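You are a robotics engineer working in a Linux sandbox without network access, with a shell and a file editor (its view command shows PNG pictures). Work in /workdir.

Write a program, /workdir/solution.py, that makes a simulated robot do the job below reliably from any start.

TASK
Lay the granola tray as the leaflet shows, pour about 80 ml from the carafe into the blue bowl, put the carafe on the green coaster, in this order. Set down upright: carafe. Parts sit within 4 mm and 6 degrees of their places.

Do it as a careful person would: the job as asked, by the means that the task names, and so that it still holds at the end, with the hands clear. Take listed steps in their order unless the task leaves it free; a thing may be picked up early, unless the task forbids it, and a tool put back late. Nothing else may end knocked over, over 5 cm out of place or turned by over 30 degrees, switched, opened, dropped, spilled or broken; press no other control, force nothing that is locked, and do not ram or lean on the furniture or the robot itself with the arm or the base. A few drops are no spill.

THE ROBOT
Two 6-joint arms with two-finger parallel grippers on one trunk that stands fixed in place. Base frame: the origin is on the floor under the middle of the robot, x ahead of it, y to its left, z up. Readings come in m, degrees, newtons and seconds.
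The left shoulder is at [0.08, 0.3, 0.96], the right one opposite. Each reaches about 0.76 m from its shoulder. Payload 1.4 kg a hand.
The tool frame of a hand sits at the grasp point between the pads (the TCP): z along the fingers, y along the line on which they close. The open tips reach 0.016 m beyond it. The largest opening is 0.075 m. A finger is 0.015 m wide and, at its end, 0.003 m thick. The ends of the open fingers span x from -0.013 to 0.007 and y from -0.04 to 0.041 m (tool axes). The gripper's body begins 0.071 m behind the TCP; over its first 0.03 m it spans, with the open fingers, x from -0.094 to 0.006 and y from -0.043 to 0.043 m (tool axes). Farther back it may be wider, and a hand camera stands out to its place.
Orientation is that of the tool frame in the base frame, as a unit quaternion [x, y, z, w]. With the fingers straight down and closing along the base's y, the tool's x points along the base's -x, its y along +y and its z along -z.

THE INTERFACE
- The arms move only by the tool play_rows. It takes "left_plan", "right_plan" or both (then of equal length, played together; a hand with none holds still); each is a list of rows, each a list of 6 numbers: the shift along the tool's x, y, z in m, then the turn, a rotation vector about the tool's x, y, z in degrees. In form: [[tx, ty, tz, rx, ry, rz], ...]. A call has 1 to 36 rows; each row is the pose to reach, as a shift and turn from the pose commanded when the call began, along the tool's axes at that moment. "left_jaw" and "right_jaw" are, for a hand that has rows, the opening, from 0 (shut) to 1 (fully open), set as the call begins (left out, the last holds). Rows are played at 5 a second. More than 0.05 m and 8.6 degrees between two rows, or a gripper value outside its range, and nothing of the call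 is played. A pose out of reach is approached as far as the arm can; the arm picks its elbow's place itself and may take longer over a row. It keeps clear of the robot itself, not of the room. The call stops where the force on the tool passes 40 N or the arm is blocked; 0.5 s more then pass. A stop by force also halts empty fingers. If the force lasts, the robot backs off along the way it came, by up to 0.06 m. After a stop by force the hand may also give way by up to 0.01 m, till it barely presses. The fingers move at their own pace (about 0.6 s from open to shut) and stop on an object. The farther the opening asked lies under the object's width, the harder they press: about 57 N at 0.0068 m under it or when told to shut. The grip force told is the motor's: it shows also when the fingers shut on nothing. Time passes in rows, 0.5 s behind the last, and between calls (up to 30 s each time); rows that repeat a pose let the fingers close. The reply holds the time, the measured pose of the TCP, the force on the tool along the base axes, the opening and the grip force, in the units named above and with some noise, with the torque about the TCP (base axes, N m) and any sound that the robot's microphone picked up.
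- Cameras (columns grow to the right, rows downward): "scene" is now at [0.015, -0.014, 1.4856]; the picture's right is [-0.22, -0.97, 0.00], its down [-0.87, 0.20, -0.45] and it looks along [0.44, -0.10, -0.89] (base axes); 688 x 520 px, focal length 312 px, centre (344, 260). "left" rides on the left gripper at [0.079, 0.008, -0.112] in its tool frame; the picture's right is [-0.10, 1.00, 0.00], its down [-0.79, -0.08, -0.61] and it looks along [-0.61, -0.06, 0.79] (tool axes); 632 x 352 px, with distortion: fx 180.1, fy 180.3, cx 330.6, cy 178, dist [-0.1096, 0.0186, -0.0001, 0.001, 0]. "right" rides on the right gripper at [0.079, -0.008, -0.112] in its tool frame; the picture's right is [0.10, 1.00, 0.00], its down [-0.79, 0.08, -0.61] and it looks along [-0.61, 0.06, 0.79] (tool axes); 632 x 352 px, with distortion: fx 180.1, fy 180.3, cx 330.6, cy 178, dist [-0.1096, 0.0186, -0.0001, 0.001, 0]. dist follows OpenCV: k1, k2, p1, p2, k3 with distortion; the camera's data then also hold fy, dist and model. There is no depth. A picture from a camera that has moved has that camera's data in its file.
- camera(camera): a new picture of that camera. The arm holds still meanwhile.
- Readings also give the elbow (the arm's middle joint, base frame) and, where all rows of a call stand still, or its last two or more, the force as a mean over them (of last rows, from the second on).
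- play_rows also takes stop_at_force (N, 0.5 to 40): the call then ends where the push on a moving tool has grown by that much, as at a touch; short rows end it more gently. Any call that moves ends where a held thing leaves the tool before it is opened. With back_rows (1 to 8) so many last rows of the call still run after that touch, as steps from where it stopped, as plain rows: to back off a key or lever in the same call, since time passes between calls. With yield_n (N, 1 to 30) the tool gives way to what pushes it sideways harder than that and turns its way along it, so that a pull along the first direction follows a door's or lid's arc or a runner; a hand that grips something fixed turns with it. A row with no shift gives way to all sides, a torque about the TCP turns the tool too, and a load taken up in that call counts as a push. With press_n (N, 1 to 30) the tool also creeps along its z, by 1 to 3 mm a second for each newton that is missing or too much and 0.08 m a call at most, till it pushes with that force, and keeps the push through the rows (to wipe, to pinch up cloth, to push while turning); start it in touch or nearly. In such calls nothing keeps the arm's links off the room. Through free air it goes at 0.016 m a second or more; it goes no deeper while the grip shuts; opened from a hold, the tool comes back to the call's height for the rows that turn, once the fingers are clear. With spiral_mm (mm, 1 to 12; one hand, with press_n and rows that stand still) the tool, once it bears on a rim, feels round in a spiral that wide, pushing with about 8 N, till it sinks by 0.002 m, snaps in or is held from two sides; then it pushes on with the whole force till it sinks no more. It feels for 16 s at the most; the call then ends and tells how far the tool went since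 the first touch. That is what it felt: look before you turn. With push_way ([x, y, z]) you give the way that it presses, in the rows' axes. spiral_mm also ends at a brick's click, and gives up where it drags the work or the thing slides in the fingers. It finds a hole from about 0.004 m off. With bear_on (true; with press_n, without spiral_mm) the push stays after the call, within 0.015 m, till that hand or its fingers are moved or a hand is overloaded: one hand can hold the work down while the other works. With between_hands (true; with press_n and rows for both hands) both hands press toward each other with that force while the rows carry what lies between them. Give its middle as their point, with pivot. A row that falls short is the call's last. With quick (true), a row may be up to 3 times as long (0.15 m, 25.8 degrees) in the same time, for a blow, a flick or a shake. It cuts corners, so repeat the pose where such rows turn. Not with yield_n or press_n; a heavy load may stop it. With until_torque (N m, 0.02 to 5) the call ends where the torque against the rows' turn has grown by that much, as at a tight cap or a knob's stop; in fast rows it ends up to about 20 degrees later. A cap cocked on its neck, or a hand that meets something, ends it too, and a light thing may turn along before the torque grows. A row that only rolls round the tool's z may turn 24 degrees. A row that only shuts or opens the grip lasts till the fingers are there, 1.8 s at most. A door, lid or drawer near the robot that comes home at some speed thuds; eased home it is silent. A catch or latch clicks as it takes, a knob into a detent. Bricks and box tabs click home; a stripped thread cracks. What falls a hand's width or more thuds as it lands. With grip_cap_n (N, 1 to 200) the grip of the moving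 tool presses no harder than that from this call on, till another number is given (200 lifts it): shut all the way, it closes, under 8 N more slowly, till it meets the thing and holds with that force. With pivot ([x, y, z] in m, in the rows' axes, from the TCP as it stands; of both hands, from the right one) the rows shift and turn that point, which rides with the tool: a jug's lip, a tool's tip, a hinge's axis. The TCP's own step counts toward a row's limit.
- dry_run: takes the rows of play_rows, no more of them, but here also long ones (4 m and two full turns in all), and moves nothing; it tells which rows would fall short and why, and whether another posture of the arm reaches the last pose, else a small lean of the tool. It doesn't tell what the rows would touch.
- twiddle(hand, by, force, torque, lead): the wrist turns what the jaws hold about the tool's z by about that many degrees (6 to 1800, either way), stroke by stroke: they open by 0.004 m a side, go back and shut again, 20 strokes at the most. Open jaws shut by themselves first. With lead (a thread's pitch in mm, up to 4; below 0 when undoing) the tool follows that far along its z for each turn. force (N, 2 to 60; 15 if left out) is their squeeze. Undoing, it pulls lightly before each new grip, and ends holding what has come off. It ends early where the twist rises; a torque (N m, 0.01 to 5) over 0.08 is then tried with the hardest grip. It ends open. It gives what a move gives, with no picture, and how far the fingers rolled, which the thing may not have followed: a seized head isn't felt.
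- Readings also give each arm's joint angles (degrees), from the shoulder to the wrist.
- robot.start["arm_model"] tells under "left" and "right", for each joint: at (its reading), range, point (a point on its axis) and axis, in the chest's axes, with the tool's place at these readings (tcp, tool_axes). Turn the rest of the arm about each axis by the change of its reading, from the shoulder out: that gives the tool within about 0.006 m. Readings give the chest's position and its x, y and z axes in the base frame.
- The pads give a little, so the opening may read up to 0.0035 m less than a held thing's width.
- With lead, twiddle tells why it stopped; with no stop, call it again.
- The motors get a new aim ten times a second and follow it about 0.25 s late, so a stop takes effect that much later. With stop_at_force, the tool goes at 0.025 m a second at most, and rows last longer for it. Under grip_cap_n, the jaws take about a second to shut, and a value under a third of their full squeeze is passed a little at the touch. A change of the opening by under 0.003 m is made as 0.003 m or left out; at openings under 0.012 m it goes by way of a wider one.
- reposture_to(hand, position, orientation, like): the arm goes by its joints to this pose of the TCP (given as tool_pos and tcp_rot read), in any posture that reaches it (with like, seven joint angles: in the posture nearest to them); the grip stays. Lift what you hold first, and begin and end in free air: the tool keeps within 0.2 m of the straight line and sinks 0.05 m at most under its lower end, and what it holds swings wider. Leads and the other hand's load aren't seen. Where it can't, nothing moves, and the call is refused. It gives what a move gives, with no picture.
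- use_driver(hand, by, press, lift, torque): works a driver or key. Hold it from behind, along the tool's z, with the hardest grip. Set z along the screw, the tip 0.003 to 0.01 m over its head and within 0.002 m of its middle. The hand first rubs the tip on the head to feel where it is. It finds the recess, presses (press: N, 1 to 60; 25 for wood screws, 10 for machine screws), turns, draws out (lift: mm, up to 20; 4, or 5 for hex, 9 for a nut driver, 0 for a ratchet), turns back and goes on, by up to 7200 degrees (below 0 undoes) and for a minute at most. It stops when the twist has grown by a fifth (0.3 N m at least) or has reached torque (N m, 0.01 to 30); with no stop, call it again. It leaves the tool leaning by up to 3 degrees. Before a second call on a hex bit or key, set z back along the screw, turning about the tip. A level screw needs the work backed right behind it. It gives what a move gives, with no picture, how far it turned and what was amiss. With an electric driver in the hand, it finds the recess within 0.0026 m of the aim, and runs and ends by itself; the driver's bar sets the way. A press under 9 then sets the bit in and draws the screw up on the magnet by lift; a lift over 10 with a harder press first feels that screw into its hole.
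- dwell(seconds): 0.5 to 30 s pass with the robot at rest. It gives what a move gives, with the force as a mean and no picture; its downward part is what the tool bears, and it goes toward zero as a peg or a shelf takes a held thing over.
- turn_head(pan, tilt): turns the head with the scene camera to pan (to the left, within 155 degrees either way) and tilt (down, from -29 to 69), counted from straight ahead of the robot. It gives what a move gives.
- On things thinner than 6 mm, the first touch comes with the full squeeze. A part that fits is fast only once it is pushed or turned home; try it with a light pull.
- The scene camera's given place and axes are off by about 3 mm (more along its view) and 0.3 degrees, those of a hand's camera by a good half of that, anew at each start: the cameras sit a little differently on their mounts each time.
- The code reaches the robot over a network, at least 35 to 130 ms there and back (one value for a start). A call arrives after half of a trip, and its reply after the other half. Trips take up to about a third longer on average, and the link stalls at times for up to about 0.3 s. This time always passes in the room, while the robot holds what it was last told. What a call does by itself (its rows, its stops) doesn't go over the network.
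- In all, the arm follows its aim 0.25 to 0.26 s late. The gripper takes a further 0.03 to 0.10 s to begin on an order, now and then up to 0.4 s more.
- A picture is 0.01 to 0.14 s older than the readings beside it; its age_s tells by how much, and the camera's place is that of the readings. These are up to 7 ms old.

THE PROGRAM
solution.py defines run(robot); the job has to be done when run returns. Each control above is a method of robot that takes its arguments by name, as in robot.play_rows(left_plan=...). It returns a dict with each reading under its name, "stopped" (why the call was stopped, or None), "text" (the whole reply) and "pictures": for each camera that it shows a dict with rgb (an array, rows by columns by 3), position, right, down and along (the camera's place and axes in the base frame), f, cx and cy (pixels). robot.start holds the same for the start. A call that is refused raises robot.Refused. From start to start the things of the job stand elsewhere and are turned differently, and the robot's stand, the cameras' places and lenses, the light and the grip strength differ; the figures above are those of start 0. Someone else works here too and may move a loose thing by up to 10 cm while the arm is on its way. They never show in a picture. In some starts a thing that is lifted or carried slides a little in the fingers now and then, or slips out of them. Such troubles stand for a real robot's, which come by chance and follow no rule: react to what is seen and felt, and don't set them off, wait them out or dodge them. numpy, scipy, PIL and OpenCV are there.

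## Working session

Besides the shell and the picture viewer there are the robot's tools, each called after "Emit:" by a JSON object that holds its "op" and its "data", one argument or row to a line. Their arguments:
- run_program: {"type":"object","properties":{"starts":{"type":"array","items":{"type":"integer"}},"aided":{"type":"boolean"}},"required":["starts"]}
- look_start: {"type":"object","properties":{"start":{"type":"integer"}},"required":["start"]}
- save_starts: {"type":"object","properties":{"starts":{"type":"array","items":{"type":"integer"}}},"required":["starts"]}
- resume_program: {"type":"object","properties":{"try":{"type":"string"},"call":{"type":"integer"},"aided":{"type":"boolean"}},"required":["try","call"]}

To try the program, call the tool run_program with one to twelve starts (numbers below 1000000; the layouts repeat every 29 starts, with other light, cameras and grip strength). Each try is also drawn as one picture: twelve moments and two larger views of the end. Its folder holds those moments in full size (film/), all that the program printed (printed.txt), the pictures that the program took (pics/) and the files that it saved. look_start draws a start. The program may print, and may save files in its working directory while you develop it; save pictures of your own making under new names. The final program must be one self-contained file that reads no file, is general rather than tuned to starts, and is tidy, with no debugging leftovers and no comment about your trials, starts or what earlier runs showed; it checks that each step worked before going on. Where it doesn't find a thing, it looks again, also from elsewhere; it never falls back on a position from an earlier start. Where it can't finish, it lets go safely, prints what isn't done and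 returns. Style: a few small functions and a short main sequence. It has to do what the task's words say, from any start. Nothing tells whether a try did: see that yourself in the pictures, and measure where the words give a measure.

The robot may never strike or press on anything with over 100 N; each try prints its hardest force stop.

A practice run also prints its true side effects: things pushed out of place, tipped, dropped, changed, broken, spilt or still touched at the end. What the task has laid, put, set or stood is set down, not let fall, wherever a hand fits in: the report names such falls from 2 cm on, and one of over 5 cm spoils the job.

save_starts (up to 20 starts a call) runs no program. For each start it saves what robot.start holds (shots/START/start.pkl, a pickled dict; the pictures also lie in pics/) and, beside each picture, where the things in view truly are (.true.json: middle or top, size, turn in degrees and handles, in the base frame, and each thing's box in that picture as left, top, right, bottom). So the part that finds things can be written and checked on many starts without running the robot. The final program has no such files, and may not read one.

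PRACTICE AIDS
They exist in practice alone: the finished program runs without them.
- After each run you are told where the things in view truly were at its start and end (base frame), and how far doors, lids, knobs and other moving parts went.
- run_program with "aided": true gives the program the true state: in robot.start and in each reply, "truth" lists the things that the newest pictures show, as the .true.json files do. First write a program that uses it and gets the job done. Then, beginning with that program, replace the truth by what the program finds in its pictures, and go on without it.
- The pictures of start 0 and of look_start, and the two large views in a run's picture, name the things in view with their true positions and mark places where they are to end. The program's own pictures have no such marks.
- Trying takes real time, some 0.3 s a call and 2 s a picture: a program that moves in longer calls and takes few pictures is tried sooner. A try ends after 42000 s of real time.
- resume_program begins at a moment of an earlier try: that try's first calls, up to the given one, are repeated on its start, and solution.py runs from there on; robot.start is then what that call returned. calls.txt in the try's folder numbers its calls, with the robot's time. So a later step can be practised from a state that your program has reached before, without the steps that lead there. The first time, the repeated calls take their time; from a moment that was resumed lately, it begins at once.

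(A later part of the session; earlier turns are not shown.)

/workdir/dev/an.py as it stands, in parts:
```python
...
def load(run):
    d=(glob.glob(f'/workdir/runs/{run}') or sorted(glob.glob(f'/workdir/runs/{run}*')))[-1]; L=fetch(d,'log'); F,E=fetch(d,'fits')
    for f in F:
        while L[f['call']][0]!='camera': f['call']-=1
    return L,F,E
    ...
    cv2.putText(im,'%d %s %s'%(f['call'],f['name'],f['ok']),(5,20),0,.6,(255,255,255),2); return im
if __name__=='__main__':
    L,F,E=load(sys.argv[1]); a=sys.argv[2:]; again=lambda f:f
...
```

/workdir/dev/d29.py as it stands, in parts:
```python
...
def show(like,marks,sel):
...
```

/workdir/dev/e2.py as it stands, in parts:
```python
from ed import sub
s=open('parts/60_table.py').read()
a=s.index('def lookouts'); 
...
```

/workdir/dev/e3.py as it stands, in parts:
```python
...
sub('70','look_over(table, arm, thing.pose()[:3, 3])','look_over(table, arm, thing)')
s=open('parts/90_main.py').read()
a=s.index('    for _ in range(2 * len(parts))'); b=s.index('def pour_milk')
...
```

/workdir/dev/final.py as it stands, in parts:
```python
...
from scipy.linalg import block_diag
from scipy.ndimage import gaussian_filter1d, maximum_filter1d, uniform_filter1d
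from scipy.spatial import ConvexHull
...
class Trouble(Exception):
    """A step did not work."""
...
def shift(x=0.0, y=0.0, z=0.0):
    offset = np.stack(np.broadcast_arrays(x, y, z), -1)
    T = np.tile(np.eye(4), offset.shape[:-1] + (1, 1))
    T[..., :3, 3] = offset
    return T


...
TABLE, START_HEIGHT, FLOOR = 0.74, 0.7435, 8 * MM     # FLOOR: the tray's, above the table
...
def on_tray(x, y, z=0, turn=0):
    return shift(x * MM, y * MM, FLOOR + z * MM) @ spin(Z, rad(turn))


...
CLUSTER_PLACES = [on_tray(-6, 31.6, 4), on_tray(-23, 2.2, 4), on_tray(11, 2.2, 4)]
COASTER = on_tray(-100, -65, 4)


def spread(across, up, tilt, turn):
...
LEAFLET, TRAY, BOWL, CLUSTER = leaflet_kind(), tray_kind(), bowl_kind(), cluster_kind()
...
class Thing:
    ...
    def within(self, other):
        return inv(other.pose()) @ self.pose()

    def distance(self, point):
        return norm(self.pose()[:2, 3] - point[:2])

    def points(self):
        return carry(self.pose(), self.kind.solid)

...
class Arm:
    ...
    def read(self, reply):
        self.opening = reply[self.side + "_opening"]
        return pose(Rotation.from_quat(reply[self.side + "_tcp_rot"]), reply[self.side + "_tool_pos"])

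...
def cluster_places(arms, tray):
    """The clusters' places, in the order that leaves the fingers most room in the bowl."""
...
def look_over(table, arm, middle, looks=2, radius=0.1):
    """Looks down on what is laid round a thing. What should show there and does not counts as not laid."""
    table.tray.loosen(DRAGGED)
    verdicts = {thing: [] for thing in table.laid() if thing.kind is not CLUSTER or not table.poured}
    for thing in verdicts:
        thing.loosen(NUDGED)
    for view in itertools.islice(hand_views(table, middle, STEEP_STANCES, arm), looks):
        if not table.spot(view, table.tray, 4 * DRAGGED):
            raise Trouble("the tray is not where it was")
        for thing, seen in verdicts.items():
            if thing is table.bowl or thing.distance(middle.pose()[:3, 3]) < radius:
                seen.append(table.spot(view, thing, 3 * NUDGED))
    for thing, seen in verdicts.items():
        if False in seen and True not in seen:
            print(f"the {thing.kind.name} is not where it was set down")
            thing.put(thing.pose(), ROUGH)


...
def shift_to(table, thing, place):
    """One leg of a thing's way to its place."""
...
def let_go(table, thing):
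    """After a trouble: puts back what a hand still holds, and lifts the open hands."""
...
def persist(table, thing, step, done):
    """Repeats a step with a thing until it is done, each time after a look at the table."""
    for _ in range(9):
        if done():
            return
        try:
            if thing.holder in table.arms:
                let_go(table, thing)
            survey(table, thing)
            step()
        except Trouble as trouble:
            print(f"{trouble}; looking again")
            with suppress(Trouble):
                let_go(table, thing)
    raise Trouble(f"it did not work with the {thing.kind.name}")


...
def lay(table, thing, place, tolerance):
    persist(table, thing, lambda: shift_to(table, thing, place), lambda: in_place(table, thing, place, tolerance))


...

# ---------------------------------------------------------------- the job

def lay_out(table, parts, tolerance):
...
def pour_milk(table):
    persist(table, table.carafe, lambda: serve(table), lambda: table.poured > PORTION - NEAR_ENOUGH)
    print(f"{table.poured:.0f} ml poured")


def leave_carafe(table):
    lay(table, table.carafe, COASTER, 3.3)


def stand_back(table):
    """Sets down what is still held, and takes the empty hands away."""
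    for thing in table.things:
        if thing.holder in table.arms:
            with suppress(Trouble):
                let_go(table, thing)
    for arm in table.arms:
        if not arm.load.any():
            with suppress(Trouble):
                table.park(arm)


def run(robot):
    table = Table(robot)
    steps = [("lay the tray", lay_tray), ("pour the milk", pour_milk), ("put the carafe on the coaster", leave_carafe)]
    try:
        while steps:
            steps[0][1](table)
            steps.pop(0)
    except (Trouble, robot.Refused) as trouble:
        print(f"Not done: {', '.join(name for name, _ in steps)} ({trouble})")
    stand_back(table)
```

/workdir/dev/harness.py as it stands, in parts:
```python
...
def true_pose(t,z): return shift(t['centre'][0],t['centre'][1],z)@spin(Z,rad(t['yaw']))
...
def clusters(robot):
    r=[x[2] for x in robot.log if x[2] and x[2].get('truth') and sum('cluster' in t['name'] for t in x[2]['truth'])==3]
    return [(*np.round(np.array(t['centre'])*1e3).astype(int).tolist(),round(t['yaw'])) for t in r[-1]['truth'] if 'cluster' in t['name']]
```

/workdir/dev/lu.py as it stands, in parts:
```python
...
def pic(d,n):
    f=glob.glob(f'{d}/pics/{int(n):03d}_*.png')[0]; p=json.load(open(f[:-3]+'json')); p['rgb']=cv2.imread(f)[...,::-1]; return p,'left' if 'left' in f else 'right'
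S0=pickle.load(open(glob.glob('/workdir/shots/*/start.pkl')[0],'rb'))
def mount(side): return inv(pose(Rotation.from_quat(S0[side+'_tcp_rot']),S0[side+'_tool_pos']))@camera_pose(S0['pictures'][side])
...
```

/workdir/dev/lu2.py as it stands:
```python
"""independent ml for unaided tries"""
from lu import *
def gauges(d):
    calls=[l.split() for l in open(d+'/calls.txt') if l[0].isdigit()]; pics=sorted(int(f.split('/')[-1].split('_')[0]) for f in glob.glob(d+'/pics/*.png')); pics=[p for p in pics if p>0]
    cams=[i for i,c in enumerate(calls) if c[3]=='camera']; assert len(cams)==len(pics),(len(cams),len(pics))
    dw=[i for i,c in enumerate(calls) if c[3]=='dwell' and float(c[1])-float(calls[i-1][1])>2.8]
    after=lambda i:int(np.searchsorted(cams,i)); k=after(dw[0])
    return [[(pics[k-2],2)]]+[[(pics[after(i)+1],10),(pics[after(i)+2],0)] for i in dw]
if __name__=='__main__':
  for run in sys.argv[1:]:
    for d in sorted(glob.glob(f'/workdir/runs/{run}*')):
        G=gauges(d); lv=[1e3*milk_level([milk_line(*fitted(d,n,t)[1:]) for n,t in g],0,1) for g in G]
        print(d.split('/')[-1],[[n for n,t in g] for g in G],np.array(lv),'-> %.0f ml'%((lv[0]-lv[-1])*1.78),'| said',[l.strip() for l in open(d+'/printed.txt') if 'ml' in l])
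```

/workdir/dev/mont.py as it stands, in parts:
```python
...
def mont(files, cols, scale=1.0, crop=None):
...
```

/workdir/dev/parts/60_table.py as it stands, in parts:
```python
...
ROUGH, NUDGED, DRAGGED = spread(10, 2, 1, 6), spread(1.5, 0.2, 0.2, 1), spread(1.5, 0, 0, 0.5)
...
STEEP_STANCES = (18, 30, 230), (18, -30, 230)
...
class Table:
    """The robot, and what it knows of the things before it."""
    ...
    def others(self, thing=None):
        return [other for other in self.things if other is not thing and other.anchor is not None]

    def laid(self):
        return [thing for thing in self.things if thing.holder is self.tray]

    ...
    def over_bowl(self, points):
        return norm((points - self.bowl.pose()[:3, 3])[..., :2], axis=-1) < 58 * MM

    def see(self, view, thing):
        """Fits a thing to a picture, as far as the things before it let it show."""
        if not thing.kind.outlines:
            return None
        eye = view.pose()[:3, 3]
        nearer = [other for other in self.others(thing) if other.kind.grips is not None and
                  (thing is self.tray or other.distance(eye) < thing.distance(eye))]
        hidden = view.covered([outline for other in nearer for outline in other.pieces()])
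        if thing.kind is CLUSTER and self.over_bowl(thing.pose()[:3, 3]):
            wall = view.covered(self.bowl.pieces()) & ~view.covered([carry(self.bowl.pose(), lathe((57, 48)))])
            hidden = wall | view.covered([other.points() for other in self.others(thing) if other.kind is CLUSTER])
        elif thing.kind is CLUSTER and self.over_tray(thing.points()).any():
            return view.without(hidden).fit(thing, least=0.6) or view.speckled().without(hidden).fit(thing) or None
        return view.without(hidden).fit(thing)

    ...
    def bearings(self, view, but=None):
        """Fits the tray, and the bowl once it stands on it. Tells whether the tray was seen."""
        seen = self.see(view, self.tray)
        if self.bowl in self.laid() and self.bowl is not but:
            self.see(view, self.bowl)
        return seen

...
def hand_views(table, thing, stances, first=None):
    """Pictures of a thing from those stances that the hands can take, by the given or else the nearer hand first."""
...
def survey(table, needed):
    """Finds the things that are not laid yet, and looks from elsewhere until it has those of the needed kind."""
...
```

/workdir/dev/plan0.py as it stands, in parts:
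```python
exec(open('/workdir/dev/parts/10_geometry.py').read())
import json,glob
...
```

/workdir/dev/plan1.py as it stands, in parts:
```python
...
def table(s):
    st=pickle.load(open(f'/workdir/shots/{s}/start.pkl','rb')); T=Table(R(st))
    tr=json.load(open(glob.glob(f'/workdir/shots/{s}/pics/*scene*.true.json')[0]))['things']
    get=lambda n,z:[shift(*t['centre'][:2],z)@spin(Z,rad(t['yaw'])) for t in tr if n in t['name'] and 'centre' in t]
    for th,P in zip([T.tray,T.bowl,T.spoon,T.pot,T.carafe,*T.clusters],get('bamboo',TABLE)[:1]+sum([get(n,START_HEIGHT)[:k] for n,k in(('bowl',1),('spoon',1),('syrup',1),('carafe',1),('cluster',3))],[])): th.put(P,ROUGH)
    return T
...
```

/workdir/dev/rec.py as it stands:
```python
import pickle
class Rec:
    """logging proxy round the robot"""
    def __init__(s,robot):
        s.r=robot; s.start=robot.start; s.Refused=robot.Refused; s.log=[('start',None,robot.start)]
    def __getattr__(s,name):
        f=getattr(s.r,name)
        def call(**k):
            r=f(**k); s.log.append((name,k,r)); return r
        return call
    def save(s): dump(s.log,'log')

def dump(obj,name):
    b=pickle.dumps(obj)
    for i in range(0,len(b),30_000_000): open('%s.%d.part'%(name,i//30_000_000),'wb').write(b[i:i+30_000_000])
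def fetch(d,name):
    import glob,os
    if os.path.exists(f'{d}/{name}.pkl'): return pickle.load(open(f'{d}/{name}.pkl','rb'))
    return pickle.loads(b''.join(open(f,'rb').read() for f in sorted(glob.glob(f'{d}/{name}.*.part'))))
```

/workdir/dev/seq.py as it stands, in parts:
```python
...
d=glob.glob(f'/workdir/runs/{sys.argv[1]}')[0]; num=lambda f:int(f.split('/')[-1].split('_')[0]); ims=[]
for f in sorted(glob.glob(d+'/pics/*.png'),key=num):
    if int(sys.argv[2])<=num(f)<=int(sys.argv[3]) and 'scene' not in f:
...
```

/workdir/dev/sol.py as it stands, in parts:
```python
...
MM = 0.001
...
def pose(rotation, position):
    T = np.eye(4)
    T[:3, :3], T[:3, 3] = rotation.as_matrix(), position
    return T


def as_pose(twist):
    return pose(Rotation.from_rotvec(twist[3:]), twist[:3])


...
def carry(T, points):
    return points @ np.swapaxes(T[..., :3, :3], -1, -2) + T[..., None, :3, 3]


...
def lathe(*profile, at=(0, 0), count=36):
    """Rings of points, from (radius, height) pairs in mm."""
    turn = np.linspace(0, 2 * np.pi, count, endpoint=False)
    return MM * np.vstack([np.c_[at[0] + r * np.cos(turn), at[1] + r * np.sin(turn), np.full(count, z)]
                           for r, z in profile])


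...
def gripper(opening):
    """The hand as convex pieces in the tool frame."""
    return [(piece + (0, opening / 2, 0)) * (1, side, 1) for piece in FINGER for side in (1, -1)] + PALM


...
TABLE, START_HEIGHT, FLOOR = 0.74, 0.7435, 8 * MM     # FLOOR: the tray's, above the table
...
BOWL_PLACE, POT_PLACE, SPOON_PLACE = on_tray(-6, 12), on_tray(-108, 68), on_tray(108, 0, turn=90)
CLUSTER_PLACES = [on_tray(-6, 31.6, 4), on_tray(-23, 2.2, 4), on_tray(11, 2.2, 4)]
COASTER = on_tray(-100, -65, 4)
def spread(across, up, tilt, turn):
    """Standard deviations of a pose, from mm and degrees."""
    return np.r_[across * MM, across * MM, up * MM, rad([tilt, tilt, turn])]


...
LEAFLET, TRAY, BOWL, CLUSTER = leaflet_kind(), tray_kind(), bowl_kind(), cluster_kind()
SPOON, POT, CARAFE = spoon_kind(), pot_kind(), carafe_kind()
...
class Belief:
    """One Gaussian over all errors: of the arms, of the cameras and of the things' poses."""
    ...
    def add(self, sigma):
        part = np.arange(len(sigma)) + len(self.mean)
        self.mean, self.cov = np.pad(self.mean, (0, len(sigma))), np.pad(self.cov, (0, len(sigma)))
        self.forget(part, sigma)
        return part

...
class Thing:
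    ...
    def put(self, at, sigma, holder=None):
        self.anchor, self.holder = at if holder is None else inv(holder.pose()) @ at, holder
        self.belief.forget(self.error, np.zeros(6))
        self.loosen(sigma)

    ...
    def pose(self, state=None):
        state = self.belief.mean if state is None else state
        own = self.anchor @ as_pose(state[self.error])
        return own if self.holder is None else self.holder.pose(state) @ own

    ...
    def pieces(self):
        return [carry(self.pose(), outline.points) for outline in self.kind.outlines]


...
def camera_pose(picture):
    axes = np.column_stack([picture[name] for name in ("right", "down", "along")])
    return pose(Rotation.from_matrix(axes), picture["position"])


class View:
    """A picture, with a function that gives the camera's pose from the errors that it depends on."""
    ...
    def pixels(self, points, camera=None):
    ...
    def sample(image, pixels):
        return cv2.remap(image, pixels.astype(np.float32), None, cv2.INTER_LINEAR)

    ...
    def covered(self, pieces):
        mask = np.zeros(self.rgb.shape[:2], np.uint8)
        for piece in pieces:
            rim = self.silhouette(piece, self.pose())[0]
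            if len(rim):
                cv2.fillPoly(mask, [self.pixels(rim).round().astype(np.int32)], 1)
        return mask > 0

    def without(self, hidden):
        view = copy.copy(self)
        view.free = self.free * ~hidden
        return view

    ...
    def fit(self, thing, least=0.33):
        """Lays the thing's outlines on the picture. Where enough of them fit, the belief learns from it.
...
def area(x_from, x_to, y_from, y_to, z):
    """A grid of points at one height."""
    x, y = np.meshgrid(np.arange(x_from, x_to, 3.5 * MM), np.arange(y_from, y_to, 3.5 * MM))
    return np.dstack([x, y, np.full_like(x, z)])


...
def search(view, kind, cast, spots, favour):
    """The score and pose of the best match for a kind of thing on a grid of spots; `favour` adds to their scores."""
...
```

View /workdir/dev/a.png

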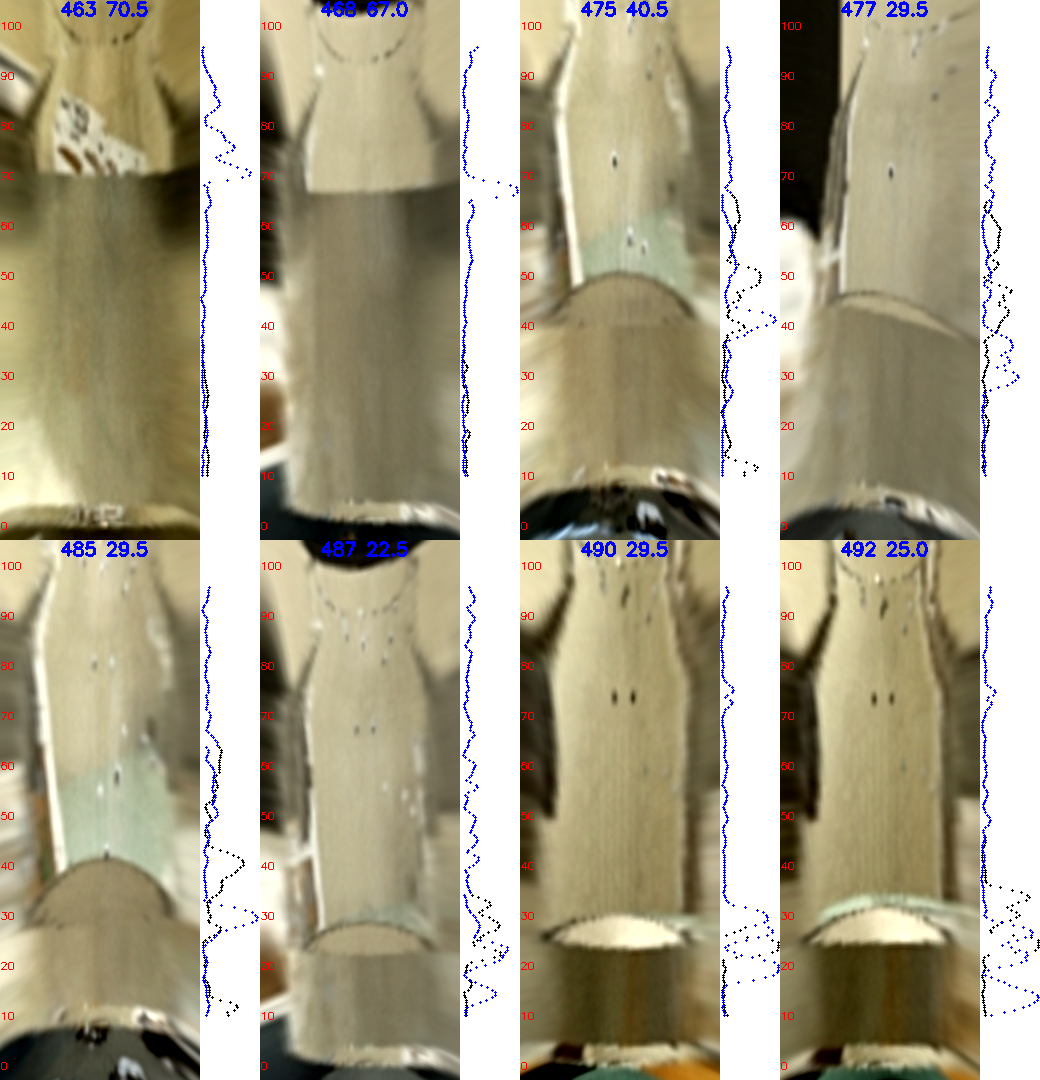

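```bash
cd /workdir/dev && python uc.py 044_start142 433 27 -73; cp a.png t1.png; python uc.py 044_start143 412 63 -85; cp a.png t2.png; python uc.py 044_start148 517 115 -97; cp a.png t3.png; python -c "
import cv2,numpy as np
cv2.imwrite('a.png',cv2.resize(np.vstack([cv2.imread(f't{i}.png')[450:] for i in (1,2,3)]),None,fx=.8,fy=.8))"
```

```text
318 left True True [True, True, True] [-1.3  0.9] [-0.1 -0. ] [1.2 0. ]
320 left True True [True, True, True] [-1.6  1.1] [-0.2 -0.1] [ 0.3 -0.2]
323 right True True [True, True, True] [-1.3  1.4] [-0.2 -0.4] [ 1.3 -0.2]
325 right True True [True, True, True] [-1.6  1. ] [ 0.  -0.1] [ 0.9 -0. ]
535 left True True [True, True, True] [ 1.4 -1. ] [ 0.8 -1.9] [ 1.2 -1.4]
537 left True True [True, True, True] [ 1.6 -1.4] [ 1.  -2.2] [ 0.7 -1.3]
540 right True True [True, True, True] [ 1.2 -1. ] [-1.  -1.8] [ 0.4 -1.1]
543 right True True [True, True, True] [ 1.8 -0.9] [ 1.1 -1.1] [ 1.2 -0.4]
439 left True True [True, True, True] [-0.6  0.8] [-1.2 -0.7] [-1.4 -1.4]
441 left True True [True, True, True] [0.8 1. ] [ 0.6 -1.3] [ 0.2 -1.6]
443 left True True [True, True, True] [-0.1  0.5] [-0.7 -1.5] [-0.4 -2. ]
447 right True True [True, True, None] [0.8 0.7] [-0.2 -1.4] [0. 0.]
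```

View /workdir/dev/a.png

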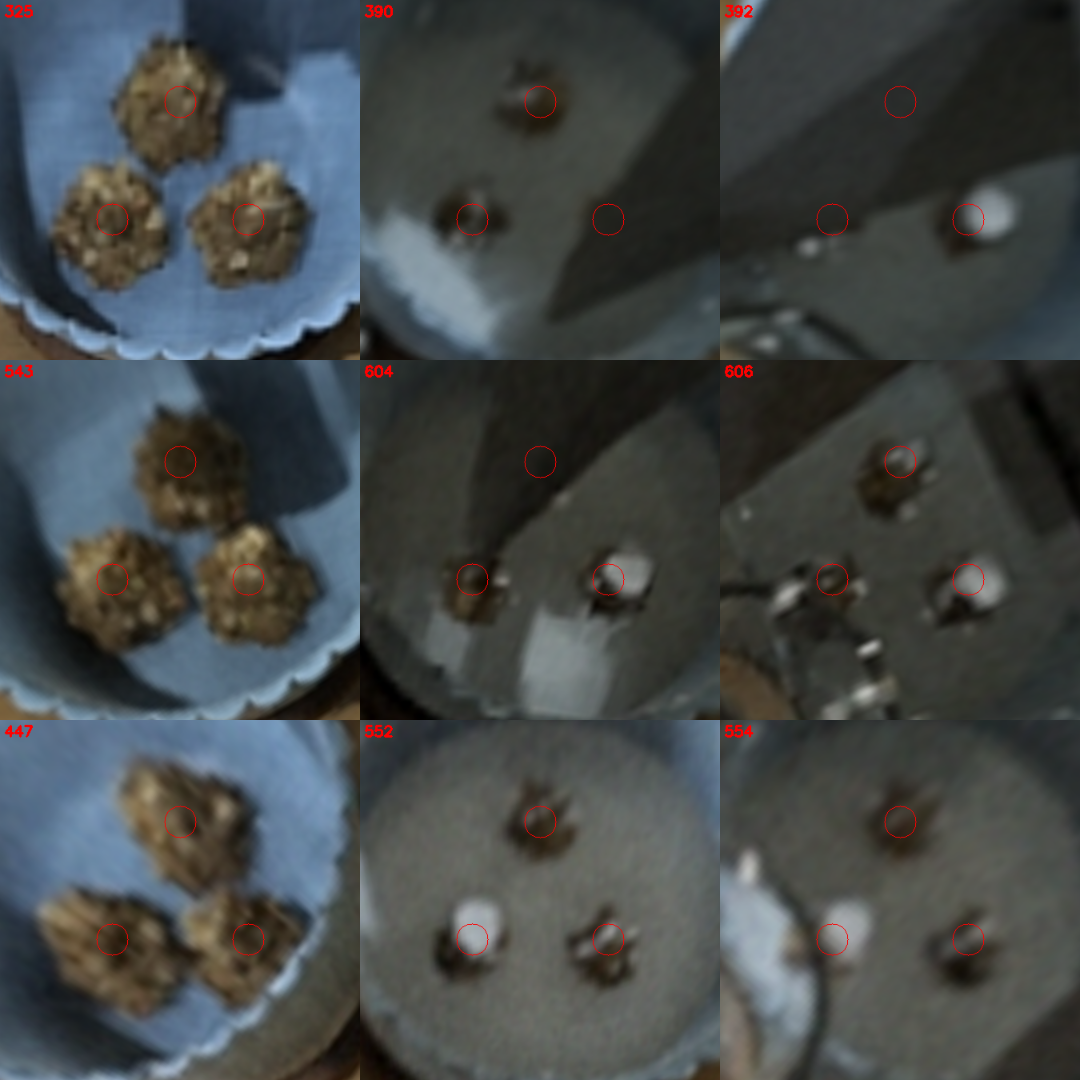

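```bash
cd /workdir/dev && cat > tp.py <<'E'
"""cluster tops in the milk, from the last hand pictures of unaided tries"""
from lu import *
from scipy.ndimage import median_filter, gaussian_filter
num=lambda f:int(f.split('/')[-1].split('_')[0])
def views(d,last=2):
    fs=sorted(glob.glob(d+'/pics/*.png'),key=num); f=[f for f in fs if 'scene' in f][-1]; p,_=pic(d,num(f)); B=Belief(); v=View(p,B,lambda s:camera_pose(p),np.zeros(0,int))
    top=v.pixels(area(0.25,0.75,-0.7,0.55,TABLE)); cast=np.median(v.sample(v.tone,top)[v.sample(v.free,top)>0.99],0); sp=area(0.15,0.95,-0.8,0.7,TABLE)
    tray=Thing(B,TRAY); tray.put(search(v,TRAY,cast,sp,np.zeros(sp.shape[:2]))[1],spread(12,0,0,4)); v.fit(tray); T=tray.pose(); out=[]
    for f in [f for f in fs if 'scene' not in f][-last:]:
        p,side=pic(d,num(f)); cam=camera_pose(p); tool=cam@inv(mount(side)); B=Belief(); ce=B.add(spread(15,15,4,4))
        v=View(p,B,lambda s,cam=cam,ce=ce:cam@as_pose(s[ce]),ce,[carry(tool,q) for q in gripper(.075)[:5]])
        tray=Thing(B,TRAY); tray.put(T,np.zeros(6)); bowl=Thing(B,BOWL); bowl.put(T@BOWL_PLACE,spread(1,.2,.2,0)); car=carry(T@COASTER,CARAFE.solid)
        for _ in range(3): a=v.without(v.covered(bowl.pieces()+[car])).fit(tray); b=v.without(v.covered([car])).fit(bowl); B.cov[ce,ce]+=spread(3,3,1,1)**2*(_<2)
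        wall=v.covered(bowl.pieces())&~v.covered([carry(bowl.pose(),lathe((57,48)))]); v=v.without(wall|v.covered([car]))
        u,w=np.meshgrid(np.arange(-45,46),np.arange(-45,46)); px=v.pixels(carry(T@BOWL_PLACE,MM*np.dstack([u,w,0*u+24])))
        out.append((v.sample(v.rgb,px),v.sample(v.tone,px),v.sample(v.free,px)>.99))
    return out
if __name__=='__main__':
    D={d.split('/')[-1]:views(d) for r in sys.argv[1:] for d in sorted(glob.glob(f'/workdir/runs/{r}*'))}
    pickle.dump(D,open('tp.pkl','wb'))
E
timeout 550 python tp.py 041 043 044; cat > tp2.py <<'E'
from an import *
from scipy.ndimage import median_filter, gaussian_filter
D=pickle.load(open('tp.pkl','rb')); P=np.array([(inv(BOWL_PLACE)@p)[:2,3]*1e3 for p in CLUSTER_PLACES]); ims=[]
u,w=np.meshgrid(np.arange(-45,46),np.arange(-45,46)); G=np.dstack([u,w]); R=np.hypot(u,w)
for name,vs in D.items():
    odd=sum(f*np.tanh(norm((t-median_filter(t,(23,23,1)))*(1,3,3),axis=2)/.3) for _,t,f in vs); cnt=sum(f*1. for _,t,f in vs)
    S=gaussian_filter(odd,4)/(gaussian_filter(cnt,4)+.05); S0=S.copy(); S=S*(R<28); tops=[]
    for _ in range(3):
        i=np.unravel_index(S.argmax(),S.shape); tops.append((G[i],S[i])); S=S*(norm(G-G[i],axis=2)>22)
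    print(name[-3:],' '.join('%4.1f/%.2f'%(norm(P-t,axis=1).min(),s) for t,s in tops),'rest %.2f'%S.max(),'cnt',[round(gaussian_filter(cnt,4)[int(p[1]+45),int(p[0]+45)],1) for p in P])
    row=[cv2.resize((255*(r[...,::-1]/255)**.7*(.4+.6*f[...,None])).clip(0,255).astype(np.uint8),None,fx=1.5,fy=1.5) for r,t,f in vs]+[cv2.resize(cv2.cvtColor((S0*255).astype(np.uint8),cv2.COLOR_GRAY2BGR),None,fx=1.5,fy=1.5)]
    for t,s in tops: cv2.circle(row[-1],tuple(((t+45)*1.5).astype(int).tolist()),2,(0,0,255),-1)
    im=np.hstack(row).copy(); cv2.putText(im,name[-3:],(2,12),0,.45,(0,0,255),1); ims.append(im)
cv2.imwrite('a.png',U.mont(ims,4,1))
E
python tp2.py
```

```text
121  5.2/0.81  6.5/0.71  6.9/0.69 rest 0.16 cnt [np.float64(2.0), np.float64(2.0), np.float64(2.0)]
122  4.9/0.91  8.2/0.25 12.9/0.18 rest 0.11 cnt [np.float64(0.0), np.float64(2.0), np.float64(0.2)]
123  2.1/0.89  3.0/0.86  5.6/0.77 rest 0.44 cnt [np.float64(1.8), np.float64(2.0), np.float64(1.0)]
124  5.6/0.86  1.6/0.85  2.2/0.82 rest 0.17 cnt [np.float64(2.0), np.float64(2.0), np.float64(2.0)]
125  4.7/0.71  5.3/0.68 19.6/0.45 rest 0.40 cnt [np.float64(1.1), np.float64(2.0), np.float64(1.0)]
126  4.0/0.78  6.4/0.72  3.4/0.72 rest 0.12 cnt [np.float64(2.0), np.float64(2.0), np.float64(2.0)]
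127  4.7/0.85  6.5/0.85  6.2/0.75 rest 0.15 cnt [np.float64(2.0), np.float64(2.0), np.float64(2.0)]
128  3.4/0.90  2.8/0.87  3.2/0.84 rest 0.12 cnt [np.float64(2.0), np.float64(2.0), np.float64(2.0)]
129  5.6/0.84  5.9/0.82  3.7/0.69 rest 0.16 cnt [np.float64(2.0), np.float64(2.0), np.float64(2.0)]
130  3.2/0.88  4.0/0.87  5.4/0.87 rest 0.14 cnt [np.float64(2.0), np.float64(1.9), np.float64(1.0)]
131  4.1/0.82  9.4/0.80  3.2/0.79 rest 0.58 cnt [np.float64(2.0), np.float64(2.0), np.float64(1.0)]
132  3.3/0.88  3.1/0.87  3.7/0.75 rest 0.11 cnt [np.float64(1.8), np.float64(1.7), np.float64(1.3)]
133  3.8/0.82  7.6/0.78  2.4/0.76 rest 0.18 cnt [np.float64(2.0), np.float64(2.0), np.float64(2.0)]
134  1.6/0.91  4.2/0.89  2.4/0.87 rest 0.09 cnt [np.float64(2.0), np.float64(1.9), np.float64(1.1)]
135  5.1/0.84  6.9/0.81  1.6/0.33 rest 0.05 cnt [np.float64(1.1), np.float64(0.2), np.float64(1.0)]
136  4.1/0.89  5.1/0.88  2.4/0.76 rest 0.16 cnt [np.float64(2.0), np.float64(2.0), np.float64(2.0)]
137  4.6/0.82  3.8/0.82  4.4/0.77 rest 0.14 cnt [np.float64(2.0), np.float64(2.0), np.float64(2.0)]
138  3.0/0.85  4.0/0.79  4.0/0.67 rest 0.15 cnt [np.float64(0.5), np.float64(1.5), np.float64(2.0)]
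139  1.3/0.91  6.5/0.76  0.4/0.75 rest 0.12 cnt [np.float64(0.8), np.float64(2.0), np.float64(1.0)]
140  2.6/0.89  5.3/0.81  2.3/0.75 rest 0.14 cnt [np.float64(2.0), np.float64(2.0), np.float64(2.0)]
141  1.0/0.91  3.2/0.90  3.6/0.87 rest 0.16 cnt [np.float64(1.0), np.float64(2.0), np.float64(1.0)]
142  3.5/0.81  3.7/0.79  5.0/0.69 rest 0.27 cnt [np.float64(1.0), np.float64(1.1), np.float64(0.9)]
143  8.3/0.82  6.5/0.82  2.4/0.78 rest 0.40 cnt [np.float64(1.0), np.float64(1.9), np.float64(2.0)]
144  5.2/0.83  5.1/0.79  5.6/0.74 rest 0.15 cnt [np.float64(1.0), np.float64(1.1), np.float64(2.0)]
145  3.4/0.83  3.4/0.81  5.9/0.78 rest 0.32 cnt [np.float64(2.0), np.float64(2.0), np.float64(1.1)]
146  4.2/0.90 20.1/0.86  4.3/0.73 rest 0.31 cnt [np.float64(1.0), np.float64(1.5), np.float64(1.0)]
147  1.6/0.87  3.7/0.78  1.6/0.77 rest 0.14 cnt [np.float64(1.8), np.float64(2.0), np.float64(2.0)]
148  4.7/0.82  8.4/0.77  0.2/0.77 rest 0.16 cnt [np.float64(2.0), np.float64(1.9), np.float64(2.0)]
149  4.7/0.87  5.1/0.81  1.2/0.80 rest 0.28 cnt [np.float64(2.0), np.float64(2.0), np.float64(1.9)]
150  3.2/0.88  5.7/0.82  3.1/0.78 rest 0.15 cnt [np.float64(2.0), np.float64(2.0), np.float64(2.0)]
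```

View /workdir/dev/a.png

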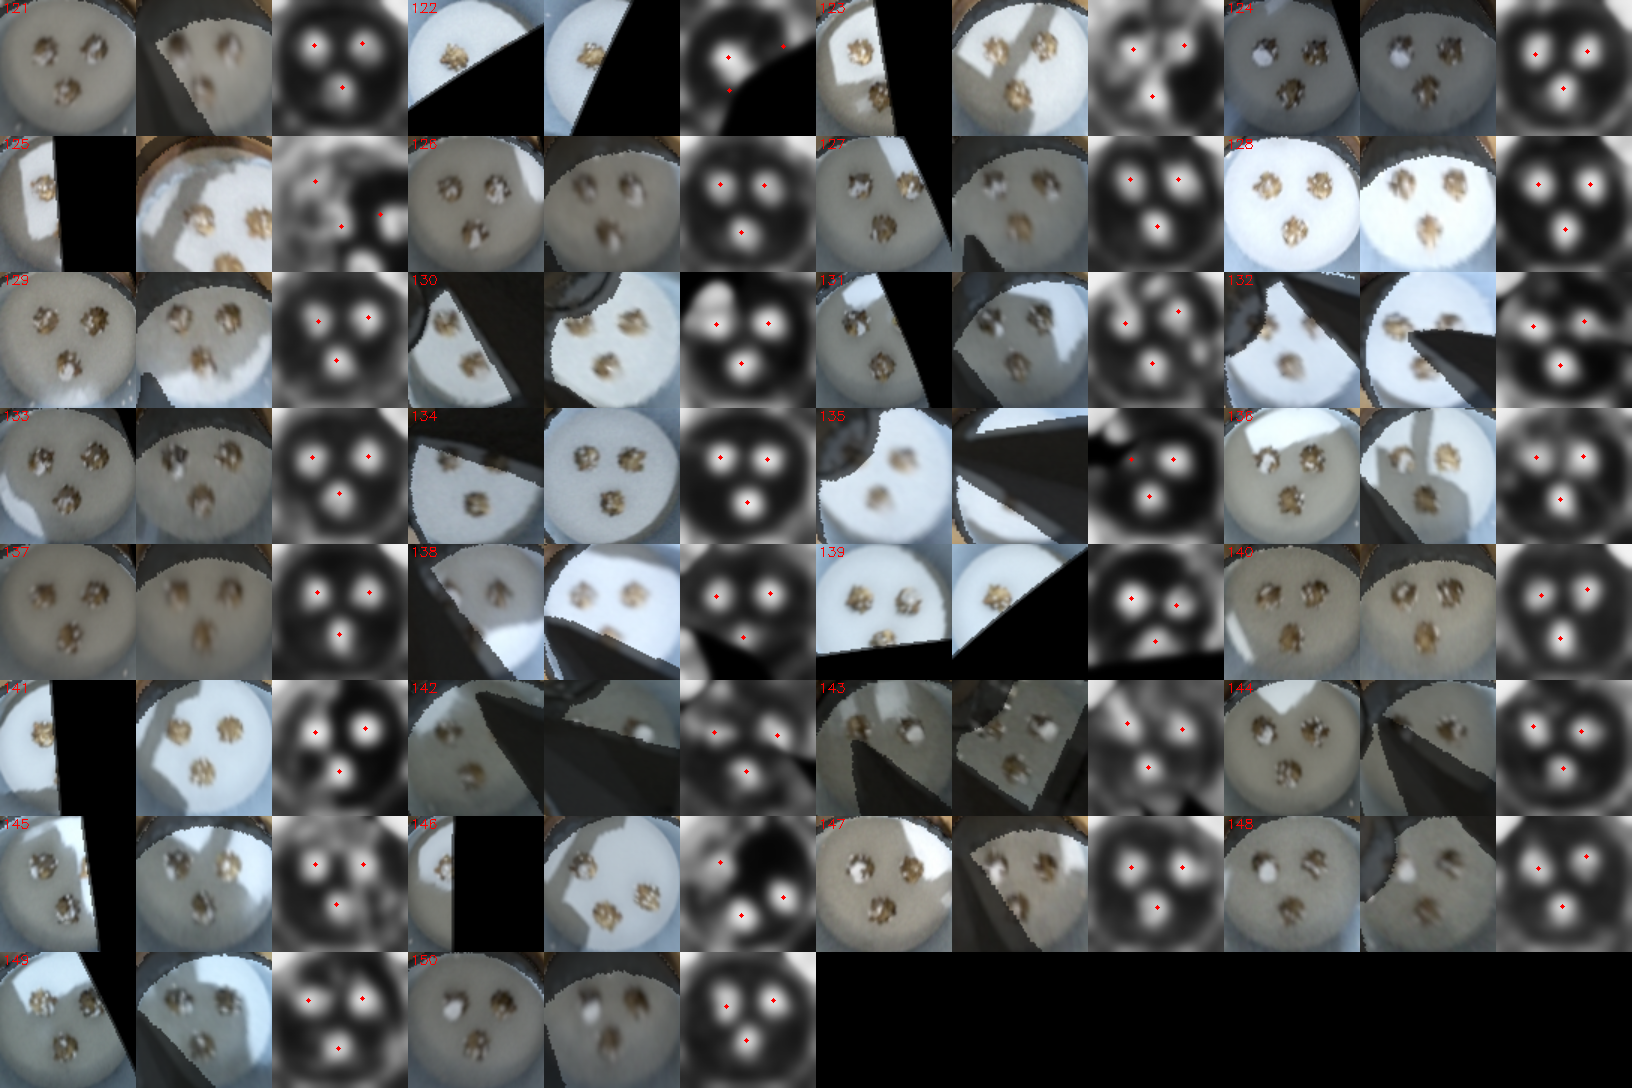

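```bash
cd /workdir/dev && sed -i 's/u,w=np.meshgrid(np.arange(-45,46),np.arange(-45,46)); px=v.pixels(carry(T@BOWL_PLACE,MM\*np.dstack(\[u,w,0\*u+24\])))/u,w=np.meshgrid(np.arange(-45,46),np.arange(-45,46)); pxs=[v.pixels(carry(T@BOWL_PLACE,MM*np.dstack([u,w,0*u+h]))) for h in (16,18,20,22)]/; s/out.append((v.sample(v.rgb,px),v.sample(v.tone,px),v.sample(v.free,px)>.99))/out.append([(v.sample(v.rgb,px),v.sample(v.tone,px),v.sample(v.free,px)>.99) for px in pxs])/' tp.py && timeout 550 python tp.py 041 043 044; cat > tp3.py <<'E'
from an import *
from scipy.ndimage import median_filter, gaussian_filter
D=pickle.load(open('tp.pkl','rb')); P=np.array([(inv(BOWL_PLACE)@p)[:2,3]*1e3 for p in CLUSTER_PLACES])
u,w=np.meshgrid(np.arange(-45,46),np.arange(-45,46)); G=np.dstack([u,w]); R=np.hypot(u,w)
for k,h in enumerate((16,18,20,22)):
  M={n:[(median_filter(v[k][1],(23,23,1)),*v[k]) for v in vs] for n,vs in D.items() if n[-3:] not in ('122','125','146','135','139')}
  for wt,sc,sg in (((1,3,3),.3,4),((1,3,3),.2,5),((.5,3,3),.2,5),((1,3,3),.15,6)):
    E=[]
    for name,vs in M.items():
        odd=sum(f*np.tanh(norm((t-m)*wt,axis=2)/sc) for m,_,t,f in vs); cnt=sum(f*1. for m,_,t,f in vs)
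        S=gaussian_filter(odd,sg)/(gaussian_filter(cnt,sg)+.3); S=S*(R<28)
        for _ in range(3):
            i=np.unravel_index(S.argmax(),S.shape); E.append(norm(P-G[i],axis=1).min()); S=S*(norm(G-G[i],axis=2)>22)
    print(h,wt,sc,sg,np.percentile(E,(50,90,97,100)))
E
python tp3.py
```

```text
16 (1, 3, 3) 0.3 4 [ 3.3  5.8  7.2 10.7]
16 (1, 3, 3) 0.2 5 [3.4 5.7 7.  8.2]
16 (0.5, 3, 3) 0.2 5 [3.8 6.2 7.  8.5]
16 (1, 3, 3) 0.15 6 [3.5 5.7 7.  8.2]
18 (1, 3, 3) 0.3 4 [2.2 4.5 5.9 9.4]
18 (1, 3, 3) 0.2 5 [2.4 4.2 4.8 7.2]
18 (0.5, 3, 3) 0.2 5 [2.7 4.7 4.9 6.3]
18 (1, 3, 3) 0.15 6 [2.6 4.3 5.4 6.1]
20 (1, 3, 3) 0.3 4 [2.3 4.3 5.2 7.5]
20 (1, 3, 3) 0.2 5 [1.9 3.8 4.3 5.1]
20 (0.5, 3, 3) 0.2 5 [2.  4.  4.2 4.5]
20 (1, 3, 3) 0.15 6 [1.9 3.4 4.3 4.8]
22 (1, 3, 3) 0.3 4 [2.8 5.1 6.2 7.3]
22 (1, 3, 3) 0.2 5 [2.3 4.2 5.4 6.5]
22 (0.5, 3, 3) 0.2 5 [2.4 3.8 5.5 6.3]
22 (1, 3, 3) 0.15 6 [2.2 4.1 5.4 5.6]
```

```bash
cd /workdir/dev && python - <<'E'
def sub(f,old,new):
    s=open('parts/'+f).read(); assert s.count(old)==1,(f,old); open('parts/'+f,'w').write(s.replace(old,new))
sub('10_geometry.py','from scipy.ndimage import gaussian_filter1d, maximum_filter1d, uniform_filter1d','from scipy.ndimage import gaussian_filter, gaussian_filter1d, maximum_filter1d, median_filter, uniform_filter1d')
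sub('20_things.py','COASTER = on_tray(-100, -65, 4)\n','COASTER = on_tray(-100, -65, 4)\nMILK_DEPTH = 20 * MM    # from the bowl\'s foot, once it is poured\n')
sub('60_table.py','''    def see(self, view, thing):
        """Fits a thing to a picture, as far as the things before it let it show."""
        if not thing.kind.outlines:
            return None
''','''    def in_milk(self, thing):
        low = thing.pose()[Z, 3] < TABLE + FLOOR + MILK_DEPTH
        return self.poured and thing.kind is CLUSTER and low and self.over_bowl(thing.pose()[:3, 3])

    def behind_wall(self, view):
        """The part of a picture where the bowl hides what is in it."""
        return view.covered(self.bowl.pieces()) & ~view.covered([carry(self.bowl.pose(), lathe((57, 48)))])

    def see(self, view, thing):
        """Fits a thing to a picture, as far as the things before it let it show."""
        if not thing.kind.outlines or self.in_milk(thing):
            return None
''')
sub('60_table.py','''            wall = view.covered(self.bowl.pieces()) & ~view.covered([carry(self.bowl.pose(), lathe((57, 48)))])
            hidden = wall | view.covered([other.points() for other in self.others(thing) if other.kind is CLUSTER])
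''','''            fellows = [other.points() for other in self.others(thing) if other.kind is CLUSTER]
            hidden = self.behind_wall(view) | view.covered(fellows)
''')
sub('70_handle.py','''    verdicts = {thing: [] for thing in table.laid() if thing.kind is not CLUSTER or not table.poured}
''','''    verdicts = {thing: [] for thing in table.laid() if not table.in_milk(thing)}
''')
open('parts/80_pour.py','a').write('')
sub('90_main.py','# ---------------------------------------------------------------- the job\n','''def relief(view, spots):
    """For a grid of spots, how much each stands out from its surroundings (0 to 1), and whether it shows."""
    pixels = view.pixels(spots)
    tone, shown = view.sample(view.tone, pixels), view.sample(view.free, pixels) > 0.99
    odd = norm((tone - median_filter(tone, (23, 23, 1))) * (1, 3, 3), axis=2)
    return shown * np.tanh(odd / 0.15), shown


def find_tops(table):
    """Finds the clusters by their tops, which stand out of the milk."""
    across = MM * np.arange(-45, 46)
    grid = np.dstack(np.broadcast_arrays(across, across[:, None], MILK_DEPTH))
    sums = np.zeros((2, *grid.shape[:2]))
    for view in itertools.islice(hand_views(table, table.bowl, STEEP_STANCES), 4):
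        if table.bearings(view):
            hidden = table.behind_wall(view) | view.covered([table.carafe.points()])
            sums += relief(view.without(hidden), carry(table.bowl.pose(), grid))
    odd, shown = gaussian_filter(sums, (0, 6, 6))
    scores = odd / (shown + 0.3) * (norm(grid[..., :2], axis=2) < 29 * MM)
    for cluster in table.clusters:
        if scores.max() < 0.45:
            raise Trouble("a cluster is not seen in the milk")
        top = grid.reshape(-1, 3)[scores.argmax()]
        cluster.put(table.bowl.pose() @ shift(*top[:2], 4 * MM), NUDGED, table.tray)
        scores *= norm(grid - top, axis=2) > 22 * MM


def washed_off(table):
    """The clusters that lie off their places, each with its place; the one whose place is freest comes first."""
    def away(cluster, place):
        return cluster.distance((table.tray.pose() @ place)[:3, 3])

    find_tops(table)
    places = min(itertools.permutations(CLUSTER_PLACES), key=lambda order: norm([*map(away, table.clusters, order)]))
    strays = [pair for pair in zip(table.clusters, places) if away(*pair) > 5.5 * MM]
    return sorted(strays, key=lambda pair: -min(away(c, pair[1]) for c in table.clusters if c is not pair[0]))


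# ---------------------------------------------------------------- the job
''')
sub('90_main.py','''def stand_back(table):''','''def keep_granola(table):
    """The milk can wash a cluster off its place. Such a one is set back."""
    for _ in range(6):
        try:
            strays = washed_off(table)
            if not strays:
                return
            print("a cluster lies off its place in the milk; setting it back")
            shift_to(table, *strays[0])
        except Trouble as trouble:
            print(f"{trouble}; looking again")
            stand_back(table)
    raise Trouble("the clusters are not all seen in their places")


def stand_back(table):''')
sub('90_main.py','''    steps = [("lay the tray", lay_tray), ("pour the milk", pour_milk), ("put the carafe on the coaster", leave_carafe)]
''','''    steps = [("lay the tray", lay_tray), ("pour the milk", pour_milk), ("put the carafe on the coaster", leave_carafe),
             ("keep the granola in its place", keep_granola)]
''')
sub('90_main.py','''            print(f"{trouble}; looking again")
            stand_back(table)
''','''            print(f"{trouble}; looking again")
            if strays:
                let_go(table, strays[0][0])
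''')
sub('90_main.py','''    for _ in range(6):
        try:
            strays = washed_off(table)
''','''    for _ in range(6):
        strays = []
        try:
            strays = washed_off(table)
''')
E
./build.sh; awk 'length>120' final.py; python -m pyflakes final.py 2>/dev/null; cat hd.txt - > wash.txt <<'E'
import harness as H
def run(robot): tr.go(robot,main)
def main(robot):
    t=S.Table(robot); S.survey(t,t.bowl); rng=np.random.default_rng(int(1e6*robot.start['left_tool_pos'][0]+1e5*t.tray.pose()[0,3]))
    places=list(S.cluster_places(t.arms,t.tray.pose())); k=rng.integers(3); rel=(inv(BOWL_PLACE)@places[k])[:2,3]
    a=np.arctan2(rel[1],rel[0])+rng.choice([-1,1])*rad(rng.uniform(18,36)); places[k]=BOWL_PLACE@shift(.023*np.cos(a),.023*np.sin(a),.004)
    for th,p in [(t.bowl,BOWL_PLACE),*zip(t.clusters,places)]: S.lay(t,th,p,3.5)
    S.pour_milk(t); S.leave_carafe(t); S.mark(); f=S.find_tops
    def spy(t):
        f(t); c=np.array(H.clusters(robot))[:,:2]; tt=[x for l in robot.log for x in l[2].get('truth') or [] if 'bamboo' in x['name']][-1]; T=H.true_pose(tt,0)
        tru=carry(inv(T),np.c_[c*MM,[0,0,0]])[:,:2]/MM; est=np.array([q.within(t.tray)[:2,3]/MM for q in t.clusters]); P=np.array([p[:2,3]/MM for p in CLUSTER_PLACES])
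        print('true off',norm(tru[:,None]-P,axis=2).min(1).round(1),'measure error',norm(tru[:,None]-est,axis=2).min(1).round(1))
    S.find_tops=spy; S.keep_granola(t); S.stand_back(t)
E
cp wash.txt ../solution.py
```

```text
(no output)
```

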